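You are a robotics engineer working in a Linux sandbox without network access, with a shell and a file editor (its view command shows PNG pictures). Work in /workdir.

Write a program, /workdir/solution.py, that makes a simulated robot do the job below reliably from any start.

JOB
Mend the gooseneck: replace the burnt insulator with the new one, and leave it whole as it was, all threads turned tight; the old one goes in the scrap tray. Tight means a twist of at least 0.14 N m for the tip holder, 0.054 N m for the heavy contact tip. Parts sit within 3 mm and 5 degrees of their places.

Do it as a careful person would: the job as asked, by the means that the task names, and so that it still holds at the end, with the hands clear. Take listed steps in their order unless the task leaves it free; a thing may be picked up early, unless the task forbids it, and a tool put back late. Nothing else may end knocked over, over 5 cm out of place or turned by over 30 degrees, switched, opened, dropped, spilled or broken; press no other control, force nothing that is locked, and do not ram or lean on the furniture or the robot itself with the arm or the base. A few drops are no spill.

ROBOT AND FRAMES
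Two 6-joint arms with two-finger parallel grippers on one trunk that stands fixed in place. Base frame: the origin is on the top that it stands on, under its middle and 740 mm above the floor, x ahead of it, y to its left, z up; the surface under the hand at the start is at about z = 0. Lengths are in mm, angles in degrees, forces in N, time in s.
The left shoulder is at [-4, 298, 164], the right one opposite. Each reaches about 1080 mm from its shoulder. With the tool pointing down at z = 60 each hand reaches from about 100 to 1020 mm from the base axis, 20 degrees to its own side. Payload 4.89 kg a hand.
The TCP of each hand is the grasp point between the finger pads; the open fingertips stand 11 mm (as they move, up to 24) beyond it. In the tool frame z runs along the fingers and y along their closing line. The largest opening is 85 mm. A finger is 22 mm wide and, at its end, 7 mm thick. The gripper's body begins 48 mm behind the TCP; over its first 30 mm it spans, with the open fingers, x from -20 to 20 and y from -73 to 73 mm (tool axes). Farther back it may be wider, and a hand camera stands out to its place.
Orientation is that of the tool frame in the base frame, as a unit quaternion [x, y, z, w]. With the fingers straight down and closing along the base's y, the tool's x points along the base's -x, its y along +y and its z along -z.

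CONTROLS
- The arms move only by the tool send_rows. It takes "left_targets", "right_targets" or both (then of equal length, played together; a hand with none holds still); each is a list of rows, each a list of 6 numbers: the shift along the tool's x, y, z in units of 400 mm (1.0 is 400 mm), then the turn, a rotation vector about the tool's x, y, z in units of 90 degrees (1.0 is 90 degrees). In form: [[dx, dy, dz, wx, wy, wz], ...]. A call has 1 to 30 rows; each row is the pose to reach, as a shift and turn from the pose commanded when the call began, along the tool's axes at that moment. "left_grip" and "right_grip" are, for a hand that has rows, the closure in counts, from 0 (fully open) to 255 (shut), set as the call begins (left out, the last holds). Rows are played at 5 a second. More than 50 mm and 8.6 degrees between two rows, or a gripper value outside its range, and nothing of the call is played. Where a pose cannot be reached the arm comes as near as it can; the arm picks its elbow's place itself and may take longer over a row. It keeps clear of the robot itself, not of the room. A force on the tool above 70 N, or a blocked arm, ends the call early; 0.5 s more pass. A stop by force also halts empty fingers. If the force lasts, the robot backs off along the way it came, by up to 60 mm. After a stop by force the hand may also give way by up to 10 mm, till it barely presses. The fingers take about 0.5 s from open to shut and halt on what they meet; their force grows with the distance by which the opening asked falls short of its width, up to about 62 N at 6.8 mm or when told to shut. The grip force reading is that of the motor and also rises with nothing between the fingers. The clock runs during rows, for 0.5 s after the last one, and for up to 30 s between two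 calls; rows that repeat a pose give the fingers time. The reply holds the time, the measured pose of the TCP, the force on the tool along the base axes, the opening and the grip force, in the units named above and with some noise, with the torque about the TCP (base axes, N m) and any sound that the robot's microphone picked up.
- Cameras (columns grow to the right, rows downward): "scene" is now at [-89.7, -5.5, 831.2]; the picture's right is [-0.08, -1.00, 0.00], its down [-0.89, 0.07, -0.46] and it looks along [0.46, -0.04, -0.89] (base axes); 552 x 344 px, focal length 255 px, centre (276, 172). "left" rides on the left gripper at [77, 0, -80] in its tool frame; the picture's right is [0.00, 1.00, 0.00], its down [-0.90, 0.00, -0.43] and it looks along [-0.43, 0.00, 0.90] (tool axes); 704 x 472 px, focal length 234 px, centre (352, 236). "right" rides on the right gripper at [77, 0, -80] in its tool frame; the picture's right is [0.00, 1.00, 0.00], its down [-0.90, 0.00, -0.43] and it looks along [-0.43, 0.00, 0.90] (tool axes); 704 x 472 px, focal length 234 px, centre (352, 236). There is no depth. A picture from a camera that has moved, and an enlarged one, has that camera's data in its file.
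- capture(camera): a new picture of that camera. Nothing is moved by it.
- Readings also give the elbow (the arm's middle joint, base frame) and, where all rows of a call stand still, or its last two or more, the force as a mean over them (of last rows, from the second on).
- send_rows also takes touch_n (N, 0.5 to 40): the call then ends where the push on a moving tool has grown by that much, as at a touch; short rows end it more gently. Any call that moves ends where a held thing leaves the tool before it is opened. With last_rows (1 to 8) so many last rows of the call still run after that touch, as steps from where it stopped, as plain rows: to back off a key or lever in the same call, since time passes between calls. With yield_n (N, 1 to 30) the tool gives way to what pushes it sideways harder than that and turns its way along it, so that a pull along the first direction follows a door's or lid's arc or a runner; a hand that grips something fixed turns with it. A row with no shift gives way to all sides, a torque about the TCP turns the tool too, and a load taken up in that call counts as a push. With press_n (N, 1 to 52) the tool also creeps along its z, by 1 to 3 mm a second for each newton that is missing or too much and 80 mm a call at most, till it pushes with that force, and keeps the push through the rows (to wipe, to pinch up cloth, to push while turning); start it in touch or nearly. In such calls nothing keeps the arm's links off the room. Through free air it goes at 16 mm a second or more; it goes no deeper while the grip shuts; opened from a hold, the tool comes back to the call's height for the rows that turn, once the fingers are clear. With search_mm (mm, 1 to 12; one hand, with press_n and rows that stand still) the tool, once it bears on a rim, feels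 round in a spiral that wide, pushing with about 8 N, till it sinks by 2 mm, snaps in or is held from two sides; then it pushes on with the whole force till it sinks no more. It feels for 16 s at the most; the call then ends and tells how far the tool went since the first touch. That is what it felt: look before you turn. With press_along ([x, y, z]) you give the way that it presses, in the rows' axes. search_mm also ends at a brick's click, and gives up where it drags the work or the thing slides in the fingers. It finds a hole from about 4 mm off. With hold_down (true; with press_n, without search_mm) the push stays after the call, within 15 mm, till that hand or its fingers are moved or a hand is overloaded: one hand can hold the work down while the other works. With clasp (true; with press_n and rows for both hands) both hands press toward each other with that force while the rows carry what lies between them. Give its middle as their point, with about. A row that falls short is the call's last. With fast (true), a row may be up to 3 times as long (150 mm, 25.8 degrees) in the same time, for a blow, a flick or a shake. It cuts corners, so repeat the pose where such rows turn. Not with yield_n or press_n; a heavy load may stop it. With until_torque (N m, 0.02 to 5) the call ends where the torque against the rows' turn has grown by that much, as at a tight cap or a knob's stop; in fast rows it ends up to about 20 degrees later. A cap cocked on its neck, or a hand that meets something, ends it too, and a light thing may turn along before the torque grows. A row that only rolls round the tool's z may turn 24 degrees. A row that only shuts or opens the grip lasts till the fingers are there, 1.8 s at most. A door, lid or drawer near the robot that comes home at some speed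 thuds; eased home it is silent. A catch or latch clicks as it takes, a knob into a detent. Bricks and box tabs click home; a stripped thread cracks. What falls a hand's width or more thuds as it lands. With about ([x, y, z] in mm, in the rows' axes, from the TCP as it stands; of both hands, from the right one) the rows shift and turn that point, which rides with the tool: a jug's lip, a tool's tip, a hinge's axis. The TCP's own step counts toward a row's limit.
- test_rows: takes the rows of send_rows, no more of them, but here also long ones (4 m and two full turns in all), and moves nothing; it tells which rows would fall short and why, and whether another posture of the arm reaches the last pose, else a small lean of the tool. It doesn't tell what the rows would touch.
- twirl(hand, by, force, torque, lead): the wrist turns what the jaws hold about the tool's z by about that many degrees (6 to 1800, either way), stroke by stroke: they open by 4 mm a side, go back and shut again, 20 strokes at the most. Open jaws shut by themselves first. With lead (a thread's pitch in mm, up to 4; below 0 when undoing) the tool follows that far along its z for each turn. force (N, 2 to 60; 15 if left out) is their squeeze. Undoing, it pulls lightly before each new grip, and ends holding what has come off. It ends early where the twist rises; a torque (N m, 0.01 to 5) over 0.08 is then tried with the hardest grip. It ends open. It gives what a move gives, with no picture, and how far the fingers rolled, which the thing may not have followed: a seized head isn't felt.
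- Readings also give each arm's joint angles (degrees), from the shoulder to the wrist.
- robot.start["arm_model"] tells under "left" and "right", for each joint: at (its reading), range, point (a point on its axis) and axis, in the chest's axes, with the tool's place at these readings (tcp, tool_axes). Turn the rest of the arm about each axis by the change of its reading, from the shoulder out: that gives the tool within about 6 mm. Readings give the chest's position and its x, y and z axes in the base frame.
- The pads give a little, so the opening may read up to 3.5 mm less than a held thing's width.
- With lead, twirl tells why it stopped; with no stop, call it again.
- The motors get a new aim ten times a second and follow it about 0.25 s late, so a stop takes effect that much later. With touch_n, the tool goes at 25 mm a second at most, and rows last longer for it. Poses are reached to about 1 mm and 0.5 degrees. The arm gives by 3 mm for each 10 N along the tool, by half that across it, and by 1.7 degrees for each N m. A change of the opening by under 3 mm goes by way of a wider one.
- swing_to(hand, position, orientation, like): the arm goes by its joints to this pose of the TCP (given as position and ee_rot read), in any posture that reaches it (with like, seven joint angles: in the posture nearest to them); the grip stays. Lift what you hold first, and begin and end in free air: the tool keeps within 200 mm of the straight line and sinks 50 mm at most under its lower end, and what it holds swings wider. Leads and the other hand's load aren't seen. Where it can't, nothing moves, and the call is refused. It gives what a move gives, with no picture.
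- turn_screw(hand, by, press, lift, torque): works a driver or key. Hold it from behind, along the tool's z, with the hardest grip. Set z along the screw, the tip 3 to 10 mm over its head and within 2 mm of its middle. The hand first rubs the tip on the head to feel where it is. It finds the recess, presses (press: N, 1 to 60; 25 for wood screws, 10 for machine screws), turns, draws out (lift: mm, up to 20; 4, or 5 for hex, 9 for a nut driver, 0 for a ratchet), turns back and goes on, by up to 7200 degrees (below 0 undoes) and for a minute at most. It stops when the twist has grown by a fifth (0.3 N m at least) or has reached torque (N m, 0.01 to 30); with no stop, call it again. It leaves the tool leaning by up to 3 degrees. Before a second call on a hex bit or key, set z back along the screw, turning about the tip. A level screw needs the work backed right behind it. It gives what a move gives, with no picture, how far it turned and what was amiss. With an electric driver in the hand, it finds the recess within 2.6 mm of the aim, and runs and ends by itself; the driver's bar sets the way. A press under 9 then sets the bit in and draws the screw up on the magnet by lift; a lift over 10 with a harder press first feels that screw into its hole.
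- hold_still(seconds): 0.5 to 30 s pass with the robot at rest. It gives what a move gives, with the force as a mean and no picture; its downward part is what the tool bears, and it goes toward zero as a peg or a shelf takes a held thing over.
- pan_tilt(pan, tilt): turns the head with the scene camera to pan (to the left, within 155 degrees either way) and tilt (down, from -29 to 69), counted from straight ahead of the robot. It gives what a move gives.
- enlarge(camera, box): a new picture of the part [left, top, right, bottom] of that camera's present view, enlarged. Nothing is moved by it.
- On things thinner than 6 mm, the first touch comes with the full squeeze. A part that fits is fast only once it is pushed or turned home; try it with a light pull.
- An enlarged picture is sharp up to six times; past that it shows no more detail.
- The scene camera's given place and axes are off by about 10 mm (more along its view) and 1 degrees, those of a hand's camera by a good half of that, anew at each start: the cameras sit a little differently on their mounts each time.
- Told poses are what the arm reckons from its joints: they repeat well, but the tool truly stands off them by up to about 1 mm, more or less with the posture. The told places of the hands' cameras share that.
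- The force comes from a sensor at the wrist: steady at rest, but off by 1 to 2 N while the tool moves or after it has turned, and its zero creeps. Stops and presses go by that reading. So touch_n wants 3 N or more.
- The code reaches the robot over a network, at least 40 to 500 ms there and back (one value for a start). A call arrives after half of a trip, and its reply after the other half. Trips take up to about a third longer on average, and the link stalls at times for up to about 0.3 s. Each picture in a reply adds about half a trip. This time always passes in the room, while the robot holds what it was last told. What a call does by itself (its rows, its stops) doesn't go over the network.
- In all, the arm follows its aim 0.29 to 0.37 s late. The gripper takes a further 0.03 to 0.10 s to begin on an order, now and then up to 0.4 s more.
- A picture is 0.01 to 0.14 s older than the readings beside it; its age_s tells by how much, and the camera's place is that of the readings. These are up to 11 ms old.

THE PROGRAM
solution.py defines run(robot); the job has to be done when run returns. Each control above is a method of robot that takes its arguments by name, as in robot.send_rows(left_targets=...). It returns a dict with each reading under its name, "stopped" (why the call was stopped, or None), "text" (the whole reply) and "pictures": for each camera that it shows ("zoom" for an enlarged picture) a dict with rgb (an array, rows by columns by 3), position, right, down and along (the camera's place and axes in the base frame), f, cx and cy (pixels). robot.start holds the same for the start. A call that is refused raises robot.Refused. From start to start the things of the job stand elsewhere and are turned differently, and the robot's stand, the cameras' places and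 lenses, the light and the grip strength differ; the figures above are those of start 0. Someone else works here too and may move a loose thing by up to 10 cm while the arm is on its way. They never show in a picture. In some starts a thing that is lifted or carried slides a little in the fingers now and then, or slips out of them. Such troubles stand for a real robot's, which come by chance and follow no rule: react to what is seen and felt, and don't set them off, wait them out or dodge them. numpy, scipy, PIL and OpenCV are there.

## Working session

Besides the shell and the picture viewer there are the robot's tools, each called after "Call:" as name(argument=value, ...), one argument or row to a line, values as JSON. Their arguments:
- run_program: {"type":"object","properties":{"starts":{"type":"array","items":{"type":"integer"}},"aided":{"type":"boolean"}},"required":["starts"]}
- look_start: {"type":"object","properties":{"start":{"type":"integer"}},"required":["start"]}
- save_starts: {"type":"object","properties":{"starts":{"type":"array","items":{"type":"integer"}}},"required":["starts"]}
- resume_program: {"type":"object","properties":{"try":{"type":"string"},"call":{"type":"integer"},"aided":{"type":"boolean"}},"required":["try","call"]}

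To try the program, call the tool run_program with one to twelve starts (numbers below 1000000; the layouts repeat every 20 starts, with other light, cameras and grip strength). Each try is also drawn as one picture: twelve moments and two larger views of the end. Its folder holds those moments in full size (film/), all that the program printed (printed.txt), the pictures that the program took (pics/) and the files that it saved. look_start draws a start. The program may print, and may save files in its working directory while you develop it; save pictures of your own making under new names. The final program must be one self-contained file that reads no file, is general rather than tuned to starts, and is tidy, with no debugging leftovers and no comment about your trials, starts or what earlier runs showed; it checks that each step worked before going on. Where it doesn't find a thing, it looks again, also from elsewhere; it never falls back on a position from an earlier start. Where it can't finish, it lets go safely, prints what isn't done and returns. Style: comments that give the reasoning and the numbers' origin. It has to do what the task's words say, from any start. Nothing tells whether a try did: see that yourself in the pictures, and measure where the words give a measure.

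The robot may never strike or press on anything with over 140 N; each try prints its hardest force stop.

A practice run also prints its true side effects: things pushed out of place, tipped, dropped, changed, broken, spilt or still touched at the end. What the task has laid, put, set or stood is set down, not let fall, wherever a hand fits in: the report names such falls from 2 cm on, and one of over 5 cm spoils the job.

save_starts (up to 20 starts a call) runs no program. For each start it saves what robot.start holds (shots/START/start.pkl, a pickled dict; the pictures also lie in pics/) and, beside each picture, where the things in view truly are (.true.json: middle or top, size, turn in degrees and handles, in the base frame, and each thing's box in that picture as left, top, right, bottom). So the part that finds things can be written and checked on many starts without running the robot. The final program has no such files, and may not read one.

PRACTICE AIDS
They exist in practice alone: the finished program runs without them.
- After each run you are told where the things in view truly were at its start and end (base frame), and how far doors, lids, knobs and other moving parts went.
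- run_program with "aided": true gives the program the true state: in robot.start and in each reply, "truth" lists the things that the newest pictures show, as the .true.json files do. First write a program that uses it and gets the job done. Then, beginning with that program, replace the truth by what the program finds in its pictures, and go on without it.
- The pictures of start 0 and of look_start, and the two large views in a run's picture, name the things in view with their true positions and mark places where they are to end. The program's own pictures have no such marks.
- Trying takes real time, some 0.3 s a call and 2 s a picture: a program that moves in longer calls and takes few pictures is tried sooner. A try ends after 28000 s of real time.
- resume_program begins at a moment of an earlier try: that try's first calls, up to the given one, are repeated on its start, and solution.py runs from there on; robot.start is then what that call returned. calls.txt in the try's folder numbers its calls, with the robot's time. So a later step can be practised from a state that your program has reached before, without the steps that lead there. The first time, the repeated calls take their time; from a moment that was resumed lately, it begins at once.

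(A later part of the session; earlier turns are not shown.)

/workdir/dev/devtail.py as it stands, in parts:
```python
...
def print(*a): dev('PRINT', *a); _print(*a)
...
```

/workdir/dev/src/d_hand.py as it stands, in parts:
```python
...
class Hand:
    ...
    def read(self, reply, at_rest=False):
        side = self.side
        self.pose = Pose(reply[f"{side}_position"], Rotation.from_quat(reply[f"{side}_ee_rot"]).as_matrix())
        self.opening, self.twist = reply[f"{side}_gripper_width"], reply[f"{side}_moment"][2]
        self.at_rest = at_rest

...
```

```bash
cd /workdir; cat dev/src/a_shapes.py dev/src/b_models.py
```

```text
import functools
import itertools

import cv2
import numpy as np
from scipy.spatial.transform import Rotation

UP = np.array([0.0, 0.0, 1.0])
FLIP = np.diag([-1.0, 1.0, -1.0])


class Stuck(Exception):
    """The job cannot go on."""


class Setback(Exception):
    """A step went wrong in a way that a fresh look and a new attempt can mend."""


# ---------------------------------------------------------------- poses

def unit(v):
    return v / (np.linalg.norm(v, axis=-1, keepdims=True) + 1e-12)


def turn(rotvec):
    """The matrix of a rotation vector in degrees."""
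    return cv2.Rodrigues(np.radians(np.asarray(rotvec, float)))[0]


def rotvec_of(matrix):
    return Rotation.from_matrix(matrix).as_rotvec(degrees=True)


def angle_between(a, b):
    return np.degrees(np.arctan2(np.linalg.norm(np.cross(a, b)), a @ b))


def swing(a, b):
    """The shortest rotation that takes direction a to direction b."""
    return turn(unit(np.cross(a, b)) * angle_between(a, b))


def tilted(R, tilt):
    """These axes, turned the shortest way until z is that far from upright."""
    return turn(unit(np.cross(R[:, 2], UP)) * (angle_between(R[:, 2], UP) - tilt)) @ R


def wrapped(angle, middle=0.0, period=360):
    return (angle - middle + period / 2) % period - period / 2 + middle


def pointing_down(yaw):
    """The tool's axes with the fingers straight down. At yaw 0 the camera is on the robot's side."""
    return turn(yaw * UP) @ FLIP


class Pose:
    """A frame: its origin p and its axes, the columns of R."""

    def __init__(self, p=(0, 0, 0), R=np.eye(3)):
        self.p, self.R = np.array(p, float), np.array(R, float)

    def __matmul__(self, other):
        return Pose(self.outward(other.p), self.R @ other.R)

    @property
    def axis(self):
        return self.R[:, 2]

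    @property
    def tilt(self):
        return angle_between(self.axis, UP)

    @property
    def upper_side(self):
        """The angle about the axis, from x, of the side that is highest."""
        return np.degrees(np.arctan2(self.R[2, 1], self.R[2, 0]))

    def inverse(self):
        return Pose(-self.p @ self.R, self.R.T)

    def outward(self, points):
        return np.asarray(points) @ self.R.T + self.p

    def inward(self, points):
        return (np.asarray(points) - self.p) @ self.R

    def shifted(self, by):
        return Pose(self.p + by, self.R)

    def at_height(self, z):
        return Pose([self.p[0], self.p[1], z], self.R)


# ---------------------------------------------------------------- shapes

class Turned:
    """A round or six-sided piece. The profile lists (radius, z) counter-clockwise round its section;
    a hexagon's radius is that of its corners, which lie on x, so that two flats face along y."""

    CELL, BORDER = 0.25, 6.0

    def __init__(self, colour, profile, sides=40, at=(0, 0, 0)):
        self.colour, self.sides, self.at = colour, sides, np.array(at, float)
        self.profile = profile = np.array(profile, float)
        around = np.arange(sides) * 2 * np.pi / sides
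        self.loops = self.at + [np.c_[r * np.cos(around), r * np.sin(around), np.full(sides, z)] for r, z in profile]
        # Distances to the profile are tabled once, mirrored so that the axis does not count as a surface.
        self.low = np.array([-profile[:, 0].max(), profile[:, 1].min()]) - self.BORDER
        self.high = profile.max(0) + self.BORDER
        section = np.zeros(np.ceil((self.high - self.low) / self.CELL + 2).astype(int)[::-1], np.uint8)
        for side in (1, -1):
            cv2.fillPoly(section, [np.rint((profile * [side, 1] - self.low) / self.CELL).astype(np.int32)], 1)
        self.table = self.CELL * (cv2.distanceTransform(1 - section, cv2.DIST_L2, 5)
                                  - cv2.distanceTransform(section, cv2.DIST_L2, 5))

    def moved(self, by):
        return Turned(self.colour, self.profile, self.sides, self.at + by)

    def distance(self, points):
        points = points - self.at
        x, y = np.abs(points[..., 0]), np.abs(points[..., 1])
        radius = np.maximum(x + y / 3 ** 0.5, 2 * y / 3 ** 0.5) if self.sides == 6 else np.hypot(x, y)
        r, z = np.minimum(radius, self.high[0]), np.clip(points[..., 2], self.low[1], self.high[1])
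        tabled = self.table[((z - self.low[1]) / self.CELL + 0.5).astype(int),
                            ((r - self.low[0]) / self.CELL + 0.5).astype(int)]
        return tabled + np.hypot(radius - r, points[..., 2] - z)


class Box:
    """A block between two opposite corners."""

    def __init__(self, colour, a, b):
        self.colour, self.low, self.high = colour, np.minimum(a, b).astype(float), np.maximum(a, b).astype(float)
        middle, half = (self.low + self.high)[:2] / 2, (self.high - self.low)[:2] / 2
        corners = half * [[1, 1], [-1, 1], [-1, -1], [1, -1]]
        self.loops = np.array([np.c_[middle + scale * corners, np.full(4, z)] for scale, z in
                               ((0, self.low[2]), (1, self.low[2]), (1, self.high[2]), (0, self.high[2]))])

    def distance(self, points):
        beyond = np.maximum(self.low - points, points - self.high)
        return np.linalg.norm(np.maximum(beyond, 0), axis=-1) + np.minimum(beyond.max(-1), 0)

    def skin(self, step):
        """Points on the surface, at most step apart."""
        lines = [np.linspace(a, b, int(np.ceil((b - a) / step)) + 1) for a, b in zip(self.low, self.high)]
        points = np.stack(np.meshgrid(*lines), -1).reshape(-1, 3)
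        return points[self.distance(points) > -1e-6]


class Shape:
    """Pieces that move as one, with sample points on all edges of their facets."""

    def __init__(self, *pieces, step=1.6):
        self.pieces = pieces
        samples = []
        for number, piece in enumerate(pieces):
            here = piece.loops
            beside, above = np.roll(here, -1, 1), np.roll(here, -1, 0)
            facet = unit(np.cross(np.roll(above, -1, 1) - here, above - beside))
            for ends, neighbour in ((beside, np.roll(facet, 1, 0)), (above, np.roll(facet, 1, 1))):
                for a, b, m, n in zip(*(v.reshape(-1, 3) for v in (here, ends, facet, neighbour))):
                    length = np.linalg.norm(b - a)
                    if length > 0.01 and m @ m > 0.5 and n @ n > 0.5:
                        count = max(1, round(length / step))
                        samples += [np.r_[a + (b - a) * (k + 0.5) / count, unit(b - a), m, n, length / count, number]
                                    for k in range(count)]
        samples = np.array(samples)
        self.points, self.tangents, self.normals, self.neighbours = np.hsplit(samples[:, :12], 4)
        self.lengths, self.owners = samples[:, 12], samples[:, 13].astype(int)
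        # Facets that meet at over 30 degrees are lit differently enough to show a line.
        self.crease = (self.normals * self.neighbours).sum(1) < np.cos(np.radians(30))
        self.middle = (self.points.min(0) + self.points.max(0)) / 2
        self.radius = np.linalg.norm(self.points - self.middle, axis=1).max()
        self.height = self.points[:, 2].max()

    def distance(self, points):
        return np.min([piece.distance(points) for piece in self.pieces], axis=0)

    def resting(self, R, spot):
        """The pose with these axes that has the middle over the spot and the lowest point at its height."""
        middle = R @ self.middle
        return Pose(spot - [middle[0], middle[1], (self.points @ R[2]).min()], R)

    def seen_from(self, eye):
        """The samples that show as lines from there, and a thinned set of those that show plain surface."""
        sight = eye - self.points
        one, other = (sight * self.normals).sum(1) > 0, (sight * self.neighbours).sum(1) > 0
        lines = np.flatnonzero((one != other) | (self.crease & one))
        plain = np.flatnonzero(one & other)
        plain = plain[::max(1, len(plain) // 70)]
        both = np.r_[lines, plain]
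        starts, rays = self.points[both], unit(sight[both]) + 1e-9
        free = np.ones(len(both), bool)
        for piece in self.pieces:
            # Each sight line is probed only where it crosses the piece's bounding box.
            bounds = np.array([piece.loops.min((0, 1)), piece.loops.max((0, 1))])
            crossings = (bounds[:, None] - starts) / rays
            enter, leave = np.maximum(crossings.min(0).max(1), 0), crossings.max(0).min(1)
            near = np.flatnonzero(free & (leave > enter + 0.8))
            probes = starts[near] + rays[near] * np.linspace(enter[near], leave[near], 22)[1:-1, :, None]
            free[near] = piece.distance(probes).min(0) > -0.4
        return lines[free[:len(lines)]], plain[free[len(lines):]]


# ---------------------------------------------------------------- the gooseneck and its surroundings
# All sizes are the things' own, in mm, measured in close pictures to about 0.2 mm.

# Ranges of log(red / green), log(blue / green) and log(green), each less the bench's value, which takes
# out the camera's exposure and colour cast. They span a material's lit and shaded sides.
COLOURS = {
    "blue": ((-0.35, -0.10), (0.28, 0.60), (-1.5, -0.4)),
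    "dark": ((-0.13, -0.03), (0.11, 0.22), (-1.5, -0.5)),
    "red": ((0.62, 1.40), (-0.05, 0.12), (-2.2, -0.2)),
    "brass": ((0.10, 0.32), (-1.10, -0.25), (-2.5, 0.0)),
    "copper": ((0.25, 0.65), (-0.50, -0.10), (-2.7, 0.0)),
    "pink": ((0.13, 0.33), (-0.01, 0.11), (-1.6, 0.15)),
    "steel": ((-0.10, 0.00), (0.04, 0.19), (-1.4, 0.2)),
    "white": ((-0.04, 0.03), (0.00, 0.08), (-1.0, 0.45)),
    "burnt": ((0.00, 0.60), (-0.03, 0.11), (-3.0, -0.95)),
}


def sleeve(colour, bore, *steps):
    """A tube made of (radius, top) steps, each with a 0.7 mm chamfer on its upper edge."""
    profile, z = [(bore, 0)], 0
    for radius, top in steps:
        profile += [(radius, z), (radius, top - 0.7), (radius - 0.7, top)]
        z = top
    return Turned(colour, profile + [(bore, z)])


def rod(colour, *outline, sides=40):
    return Turned(colour, [(0, outline[0][1]), *outline, (0, outline[-1][1])], sides)


class Part:
    """A loose part. Its frame has the origin in the middle of its foot and z along its axis.

    seat: the height of its foot on the neck.   width: the jaws' opening on it.
    bite: how far over the foot the fingertips end when they come along the axis.
    waist: the same when they come from the side, where the pads' 22 mm have to miss a wider foot.
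    lying: the tilt of its axis when it lies on its side."""

    def __init__(self, name, pieces, seat, width, bite, waist, lying, reversible=False):
        self.name, self.shape, self.seat, self.width = name, Shape(*pieces), seat, width
        self.bite, self.waist, self.lying, self.reversible = bite, waist, lying, reversible
        self.six_sided = pieces[0].sides == 6
        self.girth = 2 * np.hypot(*self.shape.points[:, :2].T).max()
        self.waist_width = 2 * pieces[1].profile[:, 0].max() if self.six_sided else width
        self.top = seat + self.shape.height


NEW, BURNT = (Part(name, [sleeve(colour, 7.35, (14.0, 10.8), (10.5, 31.6))], 85.1, 20.8, 14.0, 22.5, 100)
              for name, colour in (("new insulator", "white"), ("burnt insulator", "burnt")))
RING = Part("seat ring", [sleeve("steel", 10.85, (15.6, 9.6))], 96.2, 30.9, 1.5, 10.5, 90, reversible=True)
# The contact tip stays in its holder: the diffuser's 13.9 mm bore passes over the tip's 13.1 mm corners.
HOLDER = Part("tip holder", [rod("brass", (10.3, 0), (10.3, 13.9), sides=6),
                             rod("brass", (6.6, 13.9), (6.6, 33.2), (6.0, 33.8)),
                             rod("copper", (6.55, 33.8), (6.55, 50.9), (3.6, 58.0), sides=6)],
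              116.7, 17.6, 2.5, 25.5, 95)
DIFFUSER = Part("gas diffuser", [sleeve("pink", 6.95, (10.1, 18.6))], 130.9, 20.0, 2.5, 10.5, 90, reversible=True)
NOZZLE = Part("nozzle", [Turned("copper", [(11.3, 0), (14, 0), (14, 36), (13.2, 54), (10.6, 72.1), (8.45, 72.1),
                                           (11.3, 46)])], 106.0, 28.0, 20.5, 28.0, 90)
TIP_WIDTH, TIP_BITE = 11.3, 36.0

# The stand, in a frame on the bench under the neck's axis.
PLATE = Box("blue", (-39.4, -49.6, 0), (39.4, 49.6, 7.8))
BLOCK = Box("blue", (-18.7, -21.3, 7.8), (18.7, 21.3, 40.7))
SCREWS = [rod("steel", (5.5, 7.8), (5.5, 9.4), (4.1, 9.4), (4.1, 13.0), sides=20).moved((x, y, 0))
          for x in (-28.1, 28.1) for y in (-38.1, 38.1)]
CLAMP_SCREW = Box("steel", (-27, -5.5, 19), (-18.7, 5.5, 31))
STUD_TOP = 125.6
POST = [rod("blue", (12.1, 40.7), (12.1, 78)), rod("brass", (12.6, 78), (12.6, 85)),
        rod("brass", (7.05, 85), (7.05, 116), (6.05, 117)), rod("brass", (4.9, 117), (4.9, 124.7), (4.0, STUD_TOP))]
FOOT = Shape(PLATE, BLOCK, *SCREWS)
BOARD = Shape(Box("dark", (-85, -60, 0), (85, 60, 13)), step=4)
TRAY = Shape(Box("red", (-60, -50, 0), (60, 50, 4)),
             *(Box("red", (x * side, y * side, 4), (60 * side, 50 * side, 25))
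               for x, y in ((-60, 47), (57, -50)) for side in (1, -1)), step=4)


@functools.lru_cache(maxsize=None)
def gooseneck(*parts):
    """The stand with these parts on their seats."""
    fitted = [piece.moved(part.seat * UP) for part in parts for piece in part.shape.pieces]
    return Shape(*FOOT.pieces, *POST, *fitted)


# ---------------------------------------------------------------- the gripper

# The camera's place on the tool, as the robot's data give it; how it truly sits is measured at each start.
CAMERA_MOUNT = Pose([77, 0, -79.4], np.array([[0, 1, 0], [-0.90283, 0, -0.43], [-0.43, 0, 0.90283]]).T)


def fingertip(opening):
    """How far the fingertips stand beyond the TCP: they swing on 57.5 mm links, from 11 mm when open to 24 mm."""
    return np.sqrt(57.5 ** 2 - (opening / 2 - 5.7) ** 2) - 33


def fingers(opening, grown=0.0):
    """Pad, back and knuckle of both fingers in the tool's frame."""
    tip, half = fingertip(opening) + grown, opening / 2
    return [Box("dark", (-wide - grown, side * (half + inner), tip - far),
                (wide + grown, side * (half + outer + grown), tip - near))
            for side in (1, -1)
            for wide, inner, outer, near, far in ((11, 0, 7.5, 0, 38), (8, 7, 14, 4, 38), (14, 2, 32, 38, 60))]


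# The links and body as in the robot's data, and the camera round its place.
WRIST_BEHIND_TCP = 242
PALM = np.vstack([Box("dark", (-20, -73, -78), (20, 73, -48)).skin(7),
                  Shape(rod("dark", (38, -WRIST_BEHIND_TCP), (38, -78), sides=30), step=8).points,
                  Box("dark", (55, -25, -105), (100, 25, -58)).skin(7)])
# The space under a wrist joint: its 60 mm radius, and 55 mm for whatever else is on the bench.
WRIST_JOINT = Box("dark", (-60, -60, -115), (60, 60, -114)).skin(12)


@functools.lru_cache(maxsize=None)
def finger_points(*openings):
    return np.vstack([box.skin(4) for opening in openings for box in fingers(opening)])
```

```bash
cd /workdir; cat dev/src/c_vision.py; cat dev/build.py dev/devtail.py
```

```text
# ---------------------------------------------------------------- seeing

class View:
    """A picture with its camera. The camera's frame has x to the right, y down and z along the view."""

    BINS = 8

    def __init__(self, picture, tcp, error, bench):
        self.rgb, self.f = picture["rgb"], picture["f"]
        self.centre = np.array([picture["cx"], picture["cy"]]) - 0.5
        self.size = np.array(self.rgb.shape[1::-1])
        # The picture's axes have more digits than the tool's; its place is taken from the TCP's reading, so
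        # that what is seen and where the hand is sent share one frame.
        self.tool = Pose(tcp, np.array([picture[k] for k in ("right", "down", "along")]).T @ CAMERA_MOUNT.R.T)
        self.told = self.tool @ CAMERA_MOUNT
        self.camera = self.told @ error
        # Logarithms make contrasts independent of the exposure; the offset keeps the grain of dark areas small.
        smooth = cv2.GaussianBlur(self.rgb.astype(np.float32), (0, 0), 0.9)
        level = np.log(smooth + 40)
        gx, gy = (cv2.Sobel(level, cv2.CV_32F, *order, scale=1 / 8) for order in ((1, 0), (0, 1)))
        self.tensor = np.dstack([(gx * gx).sum(2), (gx * gy).sum(2), (gy * gy).sum(2)])
        self.grain = 3.5 * np.sqrt(np.median(self.tensor[::4, ::4, 0] + self.tensor[::4, ::4, 2])) + 0.004
        red, green, blue = np.log(smooth + 6).transpose(2, 0, 1)
        self.tint = np.dstack([red - green, blue - green, green])
        self.bench = np.median(self.tint[::4, ::4], axis=(0, 1)) if bench is None else bench
        self.cover = np.full(self.rgb.shape[:2], np.inf, np.float32)
        self.maps = {}

    def project(self, points, camera=None):
        local = (camera or self.camera).inward(points)
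        return self.centre + self.f * local[..., :2] / np.maximum(local[..., 2:], 1)

    def on_level(self, pixels, z):
        """Where the sight lines of these pixels meet the height z."""
        rays = np.c_[(np.reshape(pixels, (-1, 2)) - self.centre) / self.f, np.ones(np.size(pixels) // 2)]
        rays = rays @ self.camera.R.T
        return self.camera.p + rays * (z - self.camera.p[2]) / np.minimum(rays[:, 2:], -1e-3)

    def scale(self, point):
        """Pixels for each mm at that point."""
        return self.f / max(self.camera.inward(point)[2], 1)

    def within(self, pixels, border=2):
        return ((pixels >= border) & (pixels <= self.size - 1 - border)).all(-1)

    def index(self, pixels):
        whole = np.clip(np.rint(pixels), 0, self.size - 1).astype(int)
        return whole[..., 1], whole[..., 0]

    def hide(self, piece, pose):
        """Note that this piece covers what lies behind its middle."""
        points = pose.outward(piece.loops.reshape(-1, 3))
        depths = self.camera.inward(points)[:, 2]
        if depths.min() > 3:
            mask = np.zeros(self.cover.shape, np.uint8)
            cv2.fillConvexPoly(mask, cv2.convexHull(np.rint(self.project(points)).astype(np.int32)), 1)
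            self.cover[(mask > 0) & (self.cover > depths.mean())] = depths.mean()

    def shows(self, points):
        pixels = self.project(points)
        return self.within(pixels) & (self.camera.inward(points)[..., 2] < self.cover[self.index(pixels)])

    def edge(self, tensor, nx, ny):
        """0 to 1: how clearly a line runs across the direction (nx, ny). Grain and corners count for nothing."""
        across = tensor[..., 0] * nx * nx + 2 * tensor[..., 1] * nx * ny + tensor[..., 2] * ny * ny
        total = tensor[..., 0] + tensor[..., 2]
        return (across / (total + 1e-12)) ** 3 * across / (across + self.grain ** 2)

    def lines(self):
        """The pixels on a sharp line. The soft shadows here change by less than 0.02 a pixel."""
        return self.tensor[..., 0] + self.tensor[..., 2] > (self.grain + 0.02) ** 2

    def edge_maps(self, slack):
        """One map of lines for each direction, widened by slack pixels."""
        if slack not in self.maps:
            disc = cv2.getStructuringElement(cv2.MORPH_ELLIPSE, (2 * slack + 1,) * 2)
            maps = [self.edge(self.tensor, float(np.cos(a)), float(np.sin(a))).astype(np.float32)
                    for a in np.arange(self.BINS) * np.pi / self.BINS]
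            self.maps[slack] = np.array([cv2.GaussianBlur(cv2.dilate(m, disc), (0, 0), 0.5 * slack) for m in maps])
        return self.maps[slack]

    def colour_map(self, colour):
        """0 to 1 for each pixel: how well it fits that colour, judged against the bench's."""
        if colour not in self.maps:
            low, high = np.array(COLOURS[colour], np.float32).T
            tint = self.tint - self.bench
            beyond = np.maximum(np.maximum(low - tint, tint - high), 0) / np.float32([0.04, 0.04, 0.12])
            self.maps[colour] = np.exp(-0.5 * (beyond ** 2).sum(2))
        return self.maps[colour]


class Outline:
    """How a shape at a pose would show in a view."""

    def __init__(self, view, shape, pose):
        self.view, self.shape = view, shape
        lines, plain = shape.seen_from(pose.inward(view.camera.p))
        self.local, self.lengths = shape.points[lines], shape.lengths[lines]
        self.points = pose.outward(self.local)
        self.pixels = view.project(self.points)
        run = unit(view.project(pose.outward(self.local + 0.1 * shape.tangents[lines])) - self.pixels)
        self.normals = run[:, ::-1] * [1, -1]
        self.surface, self.owners = pose.outward(shape.points[plain]), shape.owners[plain]
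        self.scale = view.scale(pose.outward(shape.middle))

    def profiles(self, offsets):
        """The picture's contrast and line clarity along each sample's normal."""
        spots = (self.pixels[:, None] + self.normals[:, None] * offsets[:, None]).astype(np.float32)
        tensor = cv2.remap(self.view.tensor, spots[..., 0], spots[..., 1], cv2.INTER_LINEAR)
        clarity = self.view.edge(tensor, self.normals[:, :1], self.normals[:, 1:])
        return np.sqrt(tensor[..., 0] + tensor[..., 2]), clarity

    def pull(self, blur):
        """For each sample: how many pixels away the lines within about blur mm lie, and the weight of that."""
        sigma = max(blur * self.scale, 0.9)
        offsets = np.arange(-np.ceil(2.5 * sigma + 2), np.ceil(2.5 * sigma + 2) + 0.1, 1.0)
        contrast, clarity = self.profiles(offsets)
        before, here, after = contrast[:, :-2], contrast[:, 1:-1], contrast[:, 2:]
        crest = (here > before) & (here >= after)
        where = offsets[1:-1] + crest * 0.5 * (after - before) / np.maximum(2 * here - before - after, 1e-9)
        votes = crest * clarity[:, 1:-1] * np.exp(-0.5 * (where / sigma) ** 2)
        total = votes.sum(1) + 1e-9
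        weights = np.minimum(total, 1) * self.lengths * self.view.shows(self.points)
        return (votes * where).sum(1) / total, weights / sigma

    def match(self):
        """0 to 1: the share of the lines that are there, lessened if the colour is wrong or much is hidden."""
        if len(self.points) == 0:
            return 0.0
        slack = max(0.2 * self.scale, 0.6)
        clarity = self.profiles(np.linspace(-slack, slack, 5))[1].max(1)
        shown = self.lengths * self.view.shows(self.points)
        lines = clarity @ shown / max(shown.sum(), 0.6 * self.lengths.sum())
        seen = self.view.shows(self.surface)
        colour = self.colour_fit(self.view.project(self.surface))[seen]
        return float(lines * min(1.0, 0.3 + colour.sum() / max(len(colour), 1)))

    def colour_fit(self, pixels):
        fit = np.zeros(pixels.shape[:-1])
        for number, piece in enumerate(self.shape.pieces):
            own = self.owners == number
            fit[..., own] = self.view.colour_map(piece.colour)[self.view.index(pixels[..., own, :])]
        return fit

    def slide(self, reach):
        """Slide the outline over the picture by up to reach mm. Gives the best score and its shift in pixels."""
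        view = self.view
        slack = max(1, round(max(0.8, 0.03 * self.shape.radius) * self.scale))
        count = int(reach * self.scale / (1.5 * slack)) + 1
        line = np.arange(-count, count + 1) * 1.5 * slack
        shifts = np.stack(np.meshgrid(line, line), -1).reshape(-1, 1, 2)
        along = np.cumsum(self.lengths)
        some = np.searchsorted(along, (np.arange(90) + 0.5) / 90 * along[-1])
        bins = np.rint(np.arctan2(*self.normals[some].T[::-1]) / np.pi * view.BINS).astype(int) % view.BINS
        pixels = self.pixels[some] + shifts
        rows, columns = view.index(pixels)
        shown = view.within(pixels) & (view.camera.inward(self.points[some])[:, 2] < view.cover[rows, columns])
        scores = (view.edge_maps(slack)[bins, rows, columns] * shown).sum(1) / np.maximum(shown.sum(1), 0.7 * 90)
        best = np.argsort(scores)[-40:]
        colour = self.colour_fit(view.project(self.surface) + shifts[best]).sum(1) / max(len(self.surface), 1)
        scores = scores[best] * np.minimum(1.0, 0.3 + colour)
        return scores.max(), shifts[best[scores.argmax()], 0]


SLIDING = 6


def solve(arrange, spread, blurs):
    """Adjust some numbers, from zero, until the outlines lie on the pictures' lines.

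    arrange(numbers) lists (view, camera, shape, pose); spread is how far each number may plausibly
    stray; blurs are the catching distances in mm, from coarse to fine."""
    spread = np.array(spread, float)
    numbers = np.zeros(len(spread))
    for blur in blurs:
        normal, gradient = np.diag(spread ** -2), -numbers * spread ** -2
        nudged = [arrange(numbers + 0.01 * step) for step in np.eye(len(numbers))]
        for k, (view, camera, shape, pose) in enumerate(arrange(numbers)):
            view.camera = camera
            outline = Outline(view, shape, pose)
            if blur < SLIDING:
                offsets, weights = outline.pull(blur)
            else:
                score, shift = outline.slide(blur)
                offsets, weights = outline.normals @ shift, outline.lengths * score / outline.lengths.sum() * 5
            slopes = np.array([((view.project(other[k][3].outward(outline.local), other[k][1]) - outline.pixels)
                                * outline.normals).sum(1) / 0.01 for other in nudged])
            # Neighbouring samples share their errors: about 10 mm of line make one independent measurement.
            normal += (slopes * weights / 10) @ slopes.T
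            gradient += (slopes * weights / 10) @ offsets
        numbers = numbers + np.linalg.solve(normal, gradient)
    return numbers


BLURS = (1.2, 1.0, 0.8, 0.6, 0.5, 0.4, 0.3, 0.3, 0.2, 0.2, 0.15, 0.15)


def fit(views, shape, pose, spread, axes=np.eye(3), blurs=BLURS):
    """Refine a pose. spread holds three shifts (mm) and three turns (degrees) in the given axes, 0 where fixed.
    Gives the match and the pose."""
    free = np.flatnonzero(spread)
    pivot = Pose(pose.outward(shape.middle), axes)
    relative = pivot.inverse() @ pose

    def posed(numbers):
        change = np.zeros(6)
        change[free] = numbers
        return pivot @ Pose(change[:3], turn(change[3:])) @ relative

    best = posed(solve(lambda n: [(v, v.camera, shape, posed(n)) for v in views], np.array(spread)[free], blurs))
    return float(np.mean([Outline(v, shape, best).match() for v in views])), best


import sys,glob,re
s=''.join(open(f).read() for f in sorted(glob.glob('/workdir/dev/src/*.py')))
if sys.argv[1]=='dev':
    s+=open('/workdir/dev/devtail.py').read()
    for f in sys.argv[2:]: s+=open(f).read()
else: s=''.join(l for l in s.splitlines(True) if not l.lstrip().startswith('dev('))
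open('/workdir/solution.py','w').write(s)
compile(s,'solution.py','exec'); print(len(s.splitlines()),'lines')


# ---- development only
import pickle, time as _time, traceback
np.set_printoptions(suppress=True, precision=2, linewidth=200)
_LOG = []; _REPLIES = []; _TRUTH = {}; _T = [0]
_NAMES = {'nozzle': 'long nozzle', 'seat ring': 'nozzle seat ring'}
def dev(*a):
    t = _TRUTH.get(_NAMES.get(a[1], a[1])) if len(a) > 1 and isinstance(a[1], str) else None
    _LOG.append(f'[{len(_REPLIES)} {_T[0]:.0f}s] ' + ' '.join(f'{x:.2f}' if isinstance(x, (float, np.floating)) else str(x) for x in a) + (f"   T{t['centre']} {t['tilt']}" if t and a[0] in ('examine', 'confirm', 'on_neck', 'in_hand', 'lead') else ''))
_print = print
def print(*a): dev('PRINT', *a); _print(*a)
class _Rec:
    def __init__(s, r): s.r = r; s.start = r.start; s.Refused = r.Refused
    def __getattr__(s, k):
        def f(**kw):
            try: r = getattr(s.r, k)(**kw)
            except s.Refused as e: _REPLIES.append((k, kw, str(e))); raise
            c = dict(r); c['pictures'] = {n: {a: b for a, b in p.items() if a != 'rgb'} for n, p in r.get('pictures', {}).items()}
            _REPLIES.append((k, kw, c)); _T[0] = r.get('time', _T[0])
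            for t in r.get('truth', []): _TRUTH[t['name']] = t
            if 'heard' in r: dev('heard', r['heard'], r.get('left_position'))
            return r
        return f
_run = run
def run(robot):
    try: _run(_Rec(robot))
    except Exception: print(traceback.format_exc())
    finally:
        open('log.txt', 'w').write('\n'.join(_LOG) + '\n')
        pickle.dump((robot.start, _REPLIES), open('replies.pkl', 'wb'))
```

```bash
cd /workdir; for s in 27 30; do echo == $s; awk '/STEP put on the nozzle/,0' runs/017_start$s/log.txt | cut -c1-220; done; echo == 33; grep -n -B14 -A24 "PRINT Setback" runs/017_start33/log.txt | cut -c1-220
```

```text
== 27
[370 525s] STEP put on the nozzle
[375 531s] confirm nozzle 0.86 [-0.02  0.06  0.  ]   T[380.0, -170.0, 49.0] 0
[380 538s] confirm nozzle 0.89 [-0.22  0.04  0.  ]   T[380.0, -170.0, 49.0] 0
[382 541s] closed nozzle 28.10 [ 0.15  0.24 -0.2 ] 50.11 [ 0.  0. -1.] 0.00 44.00 [ 0.   0.  44.4]
[388 548s] in_hand nozzle 0.86 0.87 [-0.55 -0.16 -0.23  0.02] [-1.02 -0.17  0.14  0.08]   T[301.0, -49.0, 236.0] 0
[391 552s] entry nozzle [0.76 0.22 2.03] [-0.6  -0.17 -0.06]
[393 560s] peck nozzle 10.93 [  0.27  -0.38 116.93]
[394 562s] snap 10.23
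[404 577s] on_neck nozzle 0.57 [ 0.53  0.04 11.25] 0.61   T[302.0, -50.0, 152.0] 2
[404 577s] PRINT Setback: the nozzle is not on its seat
[412 593s] on_neck nozzle 0.64 [ 0.6   0.16 11.93] 1.14   T[302.0, -50.0, 152.0] 2
[416 599s] confirm nozzle 0.79 [-0.44 -0.08  0.  ]   T[302.0, -50.0, 152.0] 2
[421 606s] confirm nozzle 0.70 [-0.51 -0.14  0.  ]   T[302.0, -50.0, 152.0] 2
[423 609s] closed nozzle 28.10 [ 0.2  -0.12  0.28] 48.92 [ 0.  0. -1.] 1.14 44.00 [ 0.   0.  44.4]
[430 616s] in_hand nozzle 0.73 0.91 [ 0.   -0.14 -0.17  0.26] [-0.6   0.07  1.6   1.94]   T[302.0, -49.0, 235.0] 2
[433 620s] entry nozzle [-0.14  0.33  1.25] [-0.13  0.11  0.06]
[434 628s] peck nozzle 12.55 [ -0.04  -0.07 118.55]
[435 630s] heard snap [298.4, -50.0, 152.1]
[435 630s] snap -0.15
[445 646s] on_neck nozzle 0.90 [ 0.66 -0.14 -0.32] 0.12   T[300.0, -50.0, 142.0] 0
[445 646s] STEP look the work over
[448 650s] confirm burnt insulator 0.80 [0.42 0.29 0.  ]   T[302.0, 90.0, 20.0] 0
[450 653s] PRINT The gooseneck is mended and the burnt insulator is in the scrap tray.
== 30
[371 601s] STEP put on the nozzle
[376 608s] confirm nozzle 0.79 [-0.22 -0.11  0.  ]   T[330.0, -219.0, 49.0] 0
[381 616s] confirm nozzle 0.78 [-0.24  0.01  0.  ]   T[330.0, -219.0, 49.0] 0
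[383 620s] closed nozzle 27.60 [0.24 0.   0.6 ] 46.13 [ 0.  0. -1.] 0.00 44.00 [ 0.   0.  44.4]
[389 628s] in_hand nozzle 0.83 0.84 [-0.16 -0.22 -0.07  0.21] [-0.37 -0.22  0.35  0.54]   T[250.0, -100.0, 236.0] 0
[392 633s] entry nozzle [ 0.3  -0.23  2.48] [ 0.28 -0.29 -0.14]
[393 640s] peck nozzle 12.88 [  0.71  -0.34 118.88]
[394 643s] snap 10.08
[404 660s] on_neck nozzle 0.83 [ 0.61  0.02 10.01] 1.32   T[251.0, -100.0, 152.0] 1
[404 660s] PRINT Setback: the nozzle is not on its seat
[412 677s] on_neck nozzle 0.84 [ 0.62 -0.03 10.06] 1.32   T[251.0, -100.0, 152.0] 1
[416 683s] confirm nozzle 0.83 [0.02 0.06 0.  ]   T[251.0, -100.0, 152.0] 1
[421 691s] confirm nozzle 0.89 [ 0.46 -0.39  0.  ]   T[251.0, -100.0, 152.0] 1
[423 695s] closed nozzle 27.20 [0.42 0.31 0.56] 49.67 [ 0.  0. -1.] 1.32 44.00 [ 0.   0.  44.4]
[430 704s] in_hand nozzle 0.81 0.81 [ 0.21 -0.11 -0.12  0.44] [ 0.5  -0.1   0.03  0.86]   T[250.0, -100.0, 237.0] 1
[433 709s] entry nozzle [-0.33 -0.85  1.85] [-0.17  0.24 -0.24]
[434 713s] peck nozzle 43.15 [ -0.33  -0.55 149.15]
[436 719s] peck nozzle 14.35 [ -0.03  -0.44 120.35]
[438 722s] peck nozzle 13.85 [ -0.36  -0.07 119.85]
[439 725s] heard snap [249.5, -100.3, 150.5]
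[439 725s] snap -0.35
[449 743s] on_neck nozzle 0.88 [-0.75 -0.05 -0.54] 0.22   T[249.0, -100.0, 142.0] 0
[449 743s] STEP look the work over
[452 748s] confirm burnt insulator 0.75 [-0.16 -0.07  0.  ]   T[252.0, 39.0, 20.0] 0
[454 752s] PRINT The gooseneck is mended and the burnt insulator is in the scrap tray.
== 33
27-[108 149s] pull 0.00 [ 0.19 -0.38 -2.58]
28-[114 160s] pull 0.00 [ 0.49 -0.08 -2.52]
29-[120 170s] pull 0.00 [ 0.39 -0.08 -2.65]
30-[126 180s] pull 0.00 [ 0.49 -0.08 -2.68]
31-[132 191s] pull 2.70 [ 0.59  0.02 -0.62]
32-[139 200s] empty [ 280.   -170.13   13.  ] 0
33-[142 203s] in_hand tip holder 0.73 0.74 [ 0.27 -0.09 -0.25  0.28] [ 0.58 -0.1  -0.46  0.64]   T[281.0, -170.0, 91.0] 0
34-[144 209s] set tip holder [ 0.87 -0.15 -0.05] 179.72
35-[147 213s] STEP take off the seat ring
36-[151 217s] confirm seat ring 0.82 [-0.04  0.5   0.  ]   T[300.0, -50.0, 101.0] 0
37-[156 223s] confirm seat ring 0.80 [-0.22 -0.43  0.  ]   T[300.0, -50.0, 101.0] 0
38-[158 226s] closed seat ring 30.80 [0.07 0.16 0.13] 48.40 [ 0.  0. -1.] 0.00 46.90 [ 0.    0.   25.17]
39-[165 234s] empty [390.    39.87   0.  ] 20
40-[166 238s] heard thud [390.7, 39.7, 55.1]
41:[166 238s] PRINT Setback: stopped in row 8 (left hand): the held thing left the tool; the commanded pose is now the measured one
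42-[177 256s] on_neck seat ring 0.21 [-0.35  0.13  8.88] 0.36   T[393.0, 39.0, 5.0] 0
43-[181 261s] flat red 0.65 [299.64  88.21   0.  ]
44-[182 261s] flat dark 0.92 [ 324.93 -200.07    0.  ]
45-[187 264s] lead seat ring 0.75 [393.21  38.94   4.8 ] 0.45   T[393.0, 39.0, 5.0] 0
46-[197 278s] examine seat ring 0.80 [392.41  38.73   4.8 ] 0.00   T[393.0, 39.0, 5.0] 0
47-[203 289s] confirm seat ring 0.80 [ 0.3  -0.12  0.  ]   T[393.0, 39.0, 5.0] 0
48-[208 295s] confirm seat ring 0.85 [0.28 0.32 0.  ]   T[393.0, 39.0, 5.0] 0
49-[210 298s] closed seat ring 30.50 [-0.59  0.57 -0.57] 52.97 [ 0.  0. -1.] 0.00 46.90 [ 0.    0.   25.17]
50-[216 305s] empty [390.    39.87   0.  ] 15
51-[219 309s] in_hand seat ring 0.72 0.72 [ 0.47 -0.01 -0.11  0.38] [ 0.35 -0.01 -0.02  0.94]   T[389.0, 41.0, 35.0] 0
52-[221 313s] set seat ring [-0.47 -0.57  0.41] 179.62
53-[224 318s] STEP put the burnt insulator in the scrap tray
54-[228 321s] confirm burnt insulator 0.68 [-0.3   0.24  0.  ]   T[300.0, -50.0, 101.0] 0
55-[233 327s] confirm burnt insulator 0.66 [ 0.26 -0.12  0.  ]   T[300.0, -50.0, 101.0] 0
56-[235 330s] closed burnt insulator 20.80 [ 0.14 -0.18  0.09] 48.38 [ 0.  0. -1.] 0.00 36.80 [ 0.    0.   38.31]
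57-[241 338s] flat red 0.77 [299.65  89.74   0.  ]
58-[245 341s] empty [299.65  89.74   4.  ] 0
59-[248 344s] in_hand burnt insulator 0.61 0.61 [-0.03 -0.   -0.05  0.26] [ 0.08 -0.02 -0.44  0.66]   T[299.0, 90.0, 50.0] 0
60-[250 349s] set burnt insulator [-0.2   0.16  0.05] 179.75
61-[256 356s] confirm burnt insulator 0.76 [ 0.14 -0.18  0.  ]   T[300.0, 90.0, 20.0] 0
62-[256 356s] STEP put on the new insulator
63-[261 360s] confirm new insulator 0.81 [ 0.39 -0.37  0.  ]   T[355.0, -21.0, 16.0] 0
64-[266 367s] confirm new insulator 0.60 [-0.12  0.25  0.  ]   T[355.0, -21.0, 16.0] 0
65-[268 369s] closed new insulator 20.80 [-0.41 -0.47 -0.81] 26.03 [ 0.  0. -1.] 0.00 36.80 [ 0.    0.   38.31]
```

```bash
cd /workdir; for d in runs/017_*; do echo == $d; grep -E "snap|on_neck nozzle" $d/log.txt | cut -c1-160;  grep "peck" $d/log.txt | awk '{print $4}' | sort | uniq -c | tr '\n' ' '; echo; done
```

```text
== runs/017_start23
[392 560s] heard snap [300.9, -50.1, 150.2]
[392 560s] snap -0.12
[402 576s] on_neck nozzle 0.85 [ 0.08 -0.1  -0.3 ] 0.04   T[300.0, -50.0, 142.0] 0
      1 gas       1 new       1 nozzle       1 seat       1 tip 
== runs/017_start24
[398 639s] heard snap [250.5, -149.8, 150.5]
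[398 639s] snap -0.31
[409 658s] on_neck nozzle 0.90 [ 0.41 -0.25 -0.41] 0.21   T[250.0, -150.0, 142.0] 0
      1 gas       3 new       1 nozzle       1 seat       1 tip 
== runs/017_start26
[392 666s] heard snap [299.9, -49.6, 150.7]
[392 666s] snap -0.11
[402 684s] on_neck nozzle 0.91 [ 0.24  0.07 -0.06] 0.16   T[300.0, -50.0, 142.0] 0
      1 gas       1 new       1 nozzle       1 seat       1 tip 
== runs/017_start27
[394 562s] snap 10.23
[404 577s] on_neck nozzle 0.57 [ 0.53  0.04 11.25] 0.61   T[302.0, -50.0, 152.0] 2
[412 593s] on_neck nozzle 0.64 [ 0.6   0.16 11.93] 1.14   T[302.0, -50.0, 152.0] 2
[435 630s] heard snap [298.4, -50.0, 152.1]
[435 630s] snap -0.15
[445 646s] on_neck nozzle 0.90 [ 0.66 -0.14 -0.32] 0.12   T[300.0, -50.0, 142.0] 0
      1 gas       1 new       2 nozzle       1 seat       1 tip 
== runs/017_start28
[403 674s] heard snap [251.4, -100.1, 150.8]
[403 674s] snap -0.35
[413 691s] on_neck nozzle 0.92 [ 0.9   0.27 -0.38] 0.18   T[251.0, -100.0, 142.0] 0
      1 gas       3 new       1 nozzle       1 seat       3 tip 
== runs/017_start29
[396 605s] heard snap [300.7, -149.7, 150.0]
[396 605s] snap -0.04
[406 621s] on_neck nozzle 0.89 [ 0.81 -0.   -0.77] 0.14   T[301.0, -150.0, 142.0] 0
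      1 gas       1 new       1 nozzle       1 seat       1 tip 
== runs/017_start30
[394 643s] snap 10.08
[404 660s] on_neck nozzle 0.83 [ 0.61  0.02 10.01] 1.32   T[251.0, -100.0, 152.0] 1
[412 677s] on_neck nozzle 0.84 [ 0.62 -0.03 10.06] 1.32   T[251.0, -100.0, 152.0] 1
[439 725s] heard snap [249.5, -100.3, 150.5]
[439 725s] snap -0.35
[449 743s] on_neck nozzle 0.88 [-0.75 -0.05 -0.54] 0.22   T[249.0, -100.0, 142.0] 0
      1 gas       1 new       4 nozzle       1 seat       1 tip 
== runs/017_start31
[401 679s] heard snap [299.8, -99.6, 150.8]
[401 679s] snap -0.04
[411 697s] on_neck nozzle 0.89 [ 0.85 -0.2  -0.37] 0.10   T[301.0, -100.0, 142.0] 0
      4 gas       1 new       1 nozzle       1 seat       1 tip 
== runs/017_start32
[502 687s] heard snap [300.1, -99.7, 149.9]
[502 687s] snap -0.42
[512 703s] on_neck nozzle 0.88 [ 0.79  0.1  -0.39] 0.29   T[300.0, -100.0, 142.0] 0
      1 gas       1 new       4 nozzle       1 seat       1 tip 
== runs/017_start33
[443 652s] heard snap [300.9, -49.9, 150.4]
[443 652s] snap -0.26
[453 667s] on_neck nozzle 0.89 [0.88 0.22 0.29] 0.21   T[301.0, -50.0, 142.0] 0
      1 gas       1 new       1 nozzle       1 seat       1 tip 
== runs/017_start35
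[396 615s] heard snap [250.2, -50.0, 150.6]
[396 615s] snap -0.05
[406 631s] on_neck nozzle 0.91 [ 0.67 -0.3  -0.6 ] 0.17   T[251.0, -50.0, 142.0] 0
      1 gas       1 new       1 nozzle       1 seat       1 tip 
== runs/017_start39
[507 729s] heard snap [250.4, -99.9, 150.2]
[507 729s] snap -0.09
[517 745s] on_neck nozzle 0.90 [ 0.49 -0.07 -0.5 ] 0.13   T[250.0, -100.0, 142.0] 0
      1 gas       1 new       1 nozzle       1 seat       1 tip 
```

```bash
cd /workdir; for p in "new insulator" "tip holder" "gas diffuser" nozzle; do for d in runs/017_*; do echo -n "${d#runs/017_start} "; grep -E "(entry|peck) $p" $d/log.txt | sed -E "s/^\[[0-9]+ [0-9]+s\] //; s/$p //; s/(entry \[[^]]*\]).*/\1/; s/ +/ /g" | tr '\n' ' ' | cut -c1-250; echo; done; done
```

```text
23 entry [0.62 0.06 2.3 ] peck -0.10 [ 0.52 0.09 85. ] 

24 entry [ 0.75 -0.24 2.08] peck 29.68 [ 0.25 -0.14 114.78] peck 30.88 [ 0.98 -0.43 115.98] peck 0.18 [-0.15 -0.14 85.28] 

26 entry [-0.59 -0.46 2.71] peck 0.01 [-0.19 -0.56 85.11] 

27 entry [ 0.28 -0.34 1.99] peck -0.21 [ 0.48 -0.14 84.89] 

28 entry [0.54 0.09 1.64] peck 30.44 [ 0.34 -0.31 115.54] peck 30.44 [ 0.85 -0.11 115.54] peck 0.04 [-0.16 -0.31 85.14] 

29 entry [-0.32 0.7 1.4 ] peck 0.30 [-0.02 0.1 85.4 ] 

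30 entry [-0.61 -0.21 2.72] peck 0.22 [-0.21 0.11 85.32] 

31 entry [ 0.3 -0.32 2.4 ] peck 0.00 [ 0.1 -0.52 85.1 ] 

32 entry [-0.21 -0.26 2.78] peck 0.08 [ 0.19 -0.34 85.18] 

33 entry [-0.18 0.32 1.95] peck 0.05 [ 0.12 0.12 85.15] 

35 entry [ 0.07 -0.22 1.75] peck 0.05 [ 0.07 -0.42 85.15] 

39 entry [ 0.33 -0.08 2.51] peck 0.11 [ 0.03 0.32 85.21] 

23 entry [-0.26 -0.17 2.64] peck 4.54 [ -0.06 -0.27 121.24] 

24 entry [-0.76 -0.34 2.19] peck 4.89 [ -0.32 -0.12 121.59] 

26 entry [-0.82 -0.19 2.5 ] peck 4.90 [ 0.35 -0.2 121.6 ] 

27 entry [-0.65 -0.13 2.2 ] peck 4.70 [ -0.04 -0.05 121.4 ] 

28 entry [ 1.07 -0.74 2.02] peck 8.52 [ 0.37 -0.64 125.22] peck 9.22 [ 1.77 -0.54 125.92] peck 4.72 [ -0.33 0.16 121.42] 

29 entry [-0.27 -0.04 2.14] peck 4.64 [ 0.06 -0.09 121.34] 

30 entry [ 0.32 -0.64 2.1 ] peck 4.70 [ 0.02 0.16 121.4 ] 

31 entry [-0.11 0.4 2.35] peck 4.75 [ -0.15 -0.33 121.45] 

32 entry [-0.09 -0.1 2.01] peck 4.71 [ 0.31 -0.1 121.41] 

33 entry [0.12 0.22 2.35] peck 4.65 [ -0.28 0.22 121.35] 

35 entry [0.13 0.72 1.36] peck 4.76 [ -0.19 -0.1 121.46] 

39 entry [0.32 0. 2.41] peck 4.01 [ 0.09 0.36 120.71] 

23 entry [ 0.07 -0.13 1.7 ] peck -0.30 [ 0.27 -0.43 130.6 ] 

24 entry [ 0.04 -0.03 2.02] peck -0.08 [ 0.14 -0.03 130.82] 

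26 entry [-0.31 0.04 2. ] peck -0.20 [ -0.01 -0.26 130.7 ] 

27 entry [0.11 0.65 2.39] peck -0.21 [ 0.11 -0.15 130.69] 

28 entry [-0.74 0.2 2.73] peck -0.07 [ -0.34 -0.2 130.83] 

29 entry [0.73 0.14 1.29] peck -0.21 [ 0.53 -0.16 130.69] 

30 entry [-0.05 -0.22 2.35] peck -0.35 [ 0.65 -0.22 130.55] 

31 entry [-0.17 -0.69 1.66] peck 18.86 [ 0.03 -0.39 149.76] peck 18.76 [ 0.73 -0.39 149.66] peck 19.16 [ -0.07 -0.09 150.06] peck -0.14 [ 0.13 0.11 130.76] 

32 entry [-0.23 0.29 2.46] peck -0.04 [ 0.03 -0.07 130.86] 

33 entry [-0.4 0.28 2.02] peck -0.08 [ -0.2 -0.02 130.82] 

35 entry [ 0.06 -0.49 1.94] peck -0.06 [ 0.06 -0.39 130.84] 

39 entry [1.11 0.67 1.56] peck -0.14 [ 0.41 0.22 130.76] 

23 entry [-0.47 1.12 1.88] peck 12.88 [ -0.47 -0.17 118.88] 

24 entry [-0.64 0.29 1.59] peck 10.09 [ -0.45 -0.1 116.09] 

26 entry [ 0.19 -0.01 1.69] peck 5.49 [ 0.49 -0.11 111.49] 

27 entry [0.76 0.22 2.03] peck 10.93 [ 0.27 -0.38 116.93] entry [-0.14 0.33 1.25] peck 12.55 [ -0.04 -0.07 118.55] 

28 entry [0.62 0.04 1.95] peck 5.05 [ 0.62 -0.06 111.05] 

29 entry [-0.44 -0.53 2.16] peck 5.46 [ 0.26 -0.33 111.46] 

30 entry [ 0.3 -0.23 2.48] peck 12.88 [ 0.71 -0.34 118.88] entry [-0.33 -0.85 1.85] peck 43.15 [ -0.33 -0.55 149.15] peck 14.35 [ -0.03 -0.44 120.35] peck 13.85 [ -0.36 -0.07 119.85] 

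31 entry [0.15 1.1 1.76] peck 5.86 [ 0.24 -0.47 111.86] 

32 entry [-0.12 -0.93 2.18] peck 24.68 [ -0.32 -1.03 130.68] peck 24.48 [ 0.88 -0.73 130.48] peck 24.48 [ -0.72 -1.03 130.48] peck 11.88 [ 0.08 0.07 117.88] 

33 entry [-0.17 0.64 1.74] peck 5.24 [ 0.53 0.44 111.24] 

35 entry [ 0.22 -0.08 1.95] peck 5.75 [ 0.02 -0.58 111.75] 

39 entry [-0.33 -0.39 2.91] peck 5.21 [ -0.13 -0.29 111.21] 
```

```bash
cd /workdir; python - <<'EOF'
exec(open('/workdir/dev/ed.py').read())
f='f_job.py'
import inspect; print(open('/workdir/dev/ed.py').read())
EOF
```

```text
def sub(f, a, b):
    p='/workdir/dev/src/'+f; s=open(p).read()
    assert s.count(a)==1, (f, s.count(a), a[:70])
    open(p,'w').write(s.replace(a,b))
def between(f,a,b,new):
    p='/workdir/dev/src/'+f; s=open(p).read(); i=s.index(a); k=s.index(b,i); open(p,'w').write(s[:i]+new+s[k:])
```

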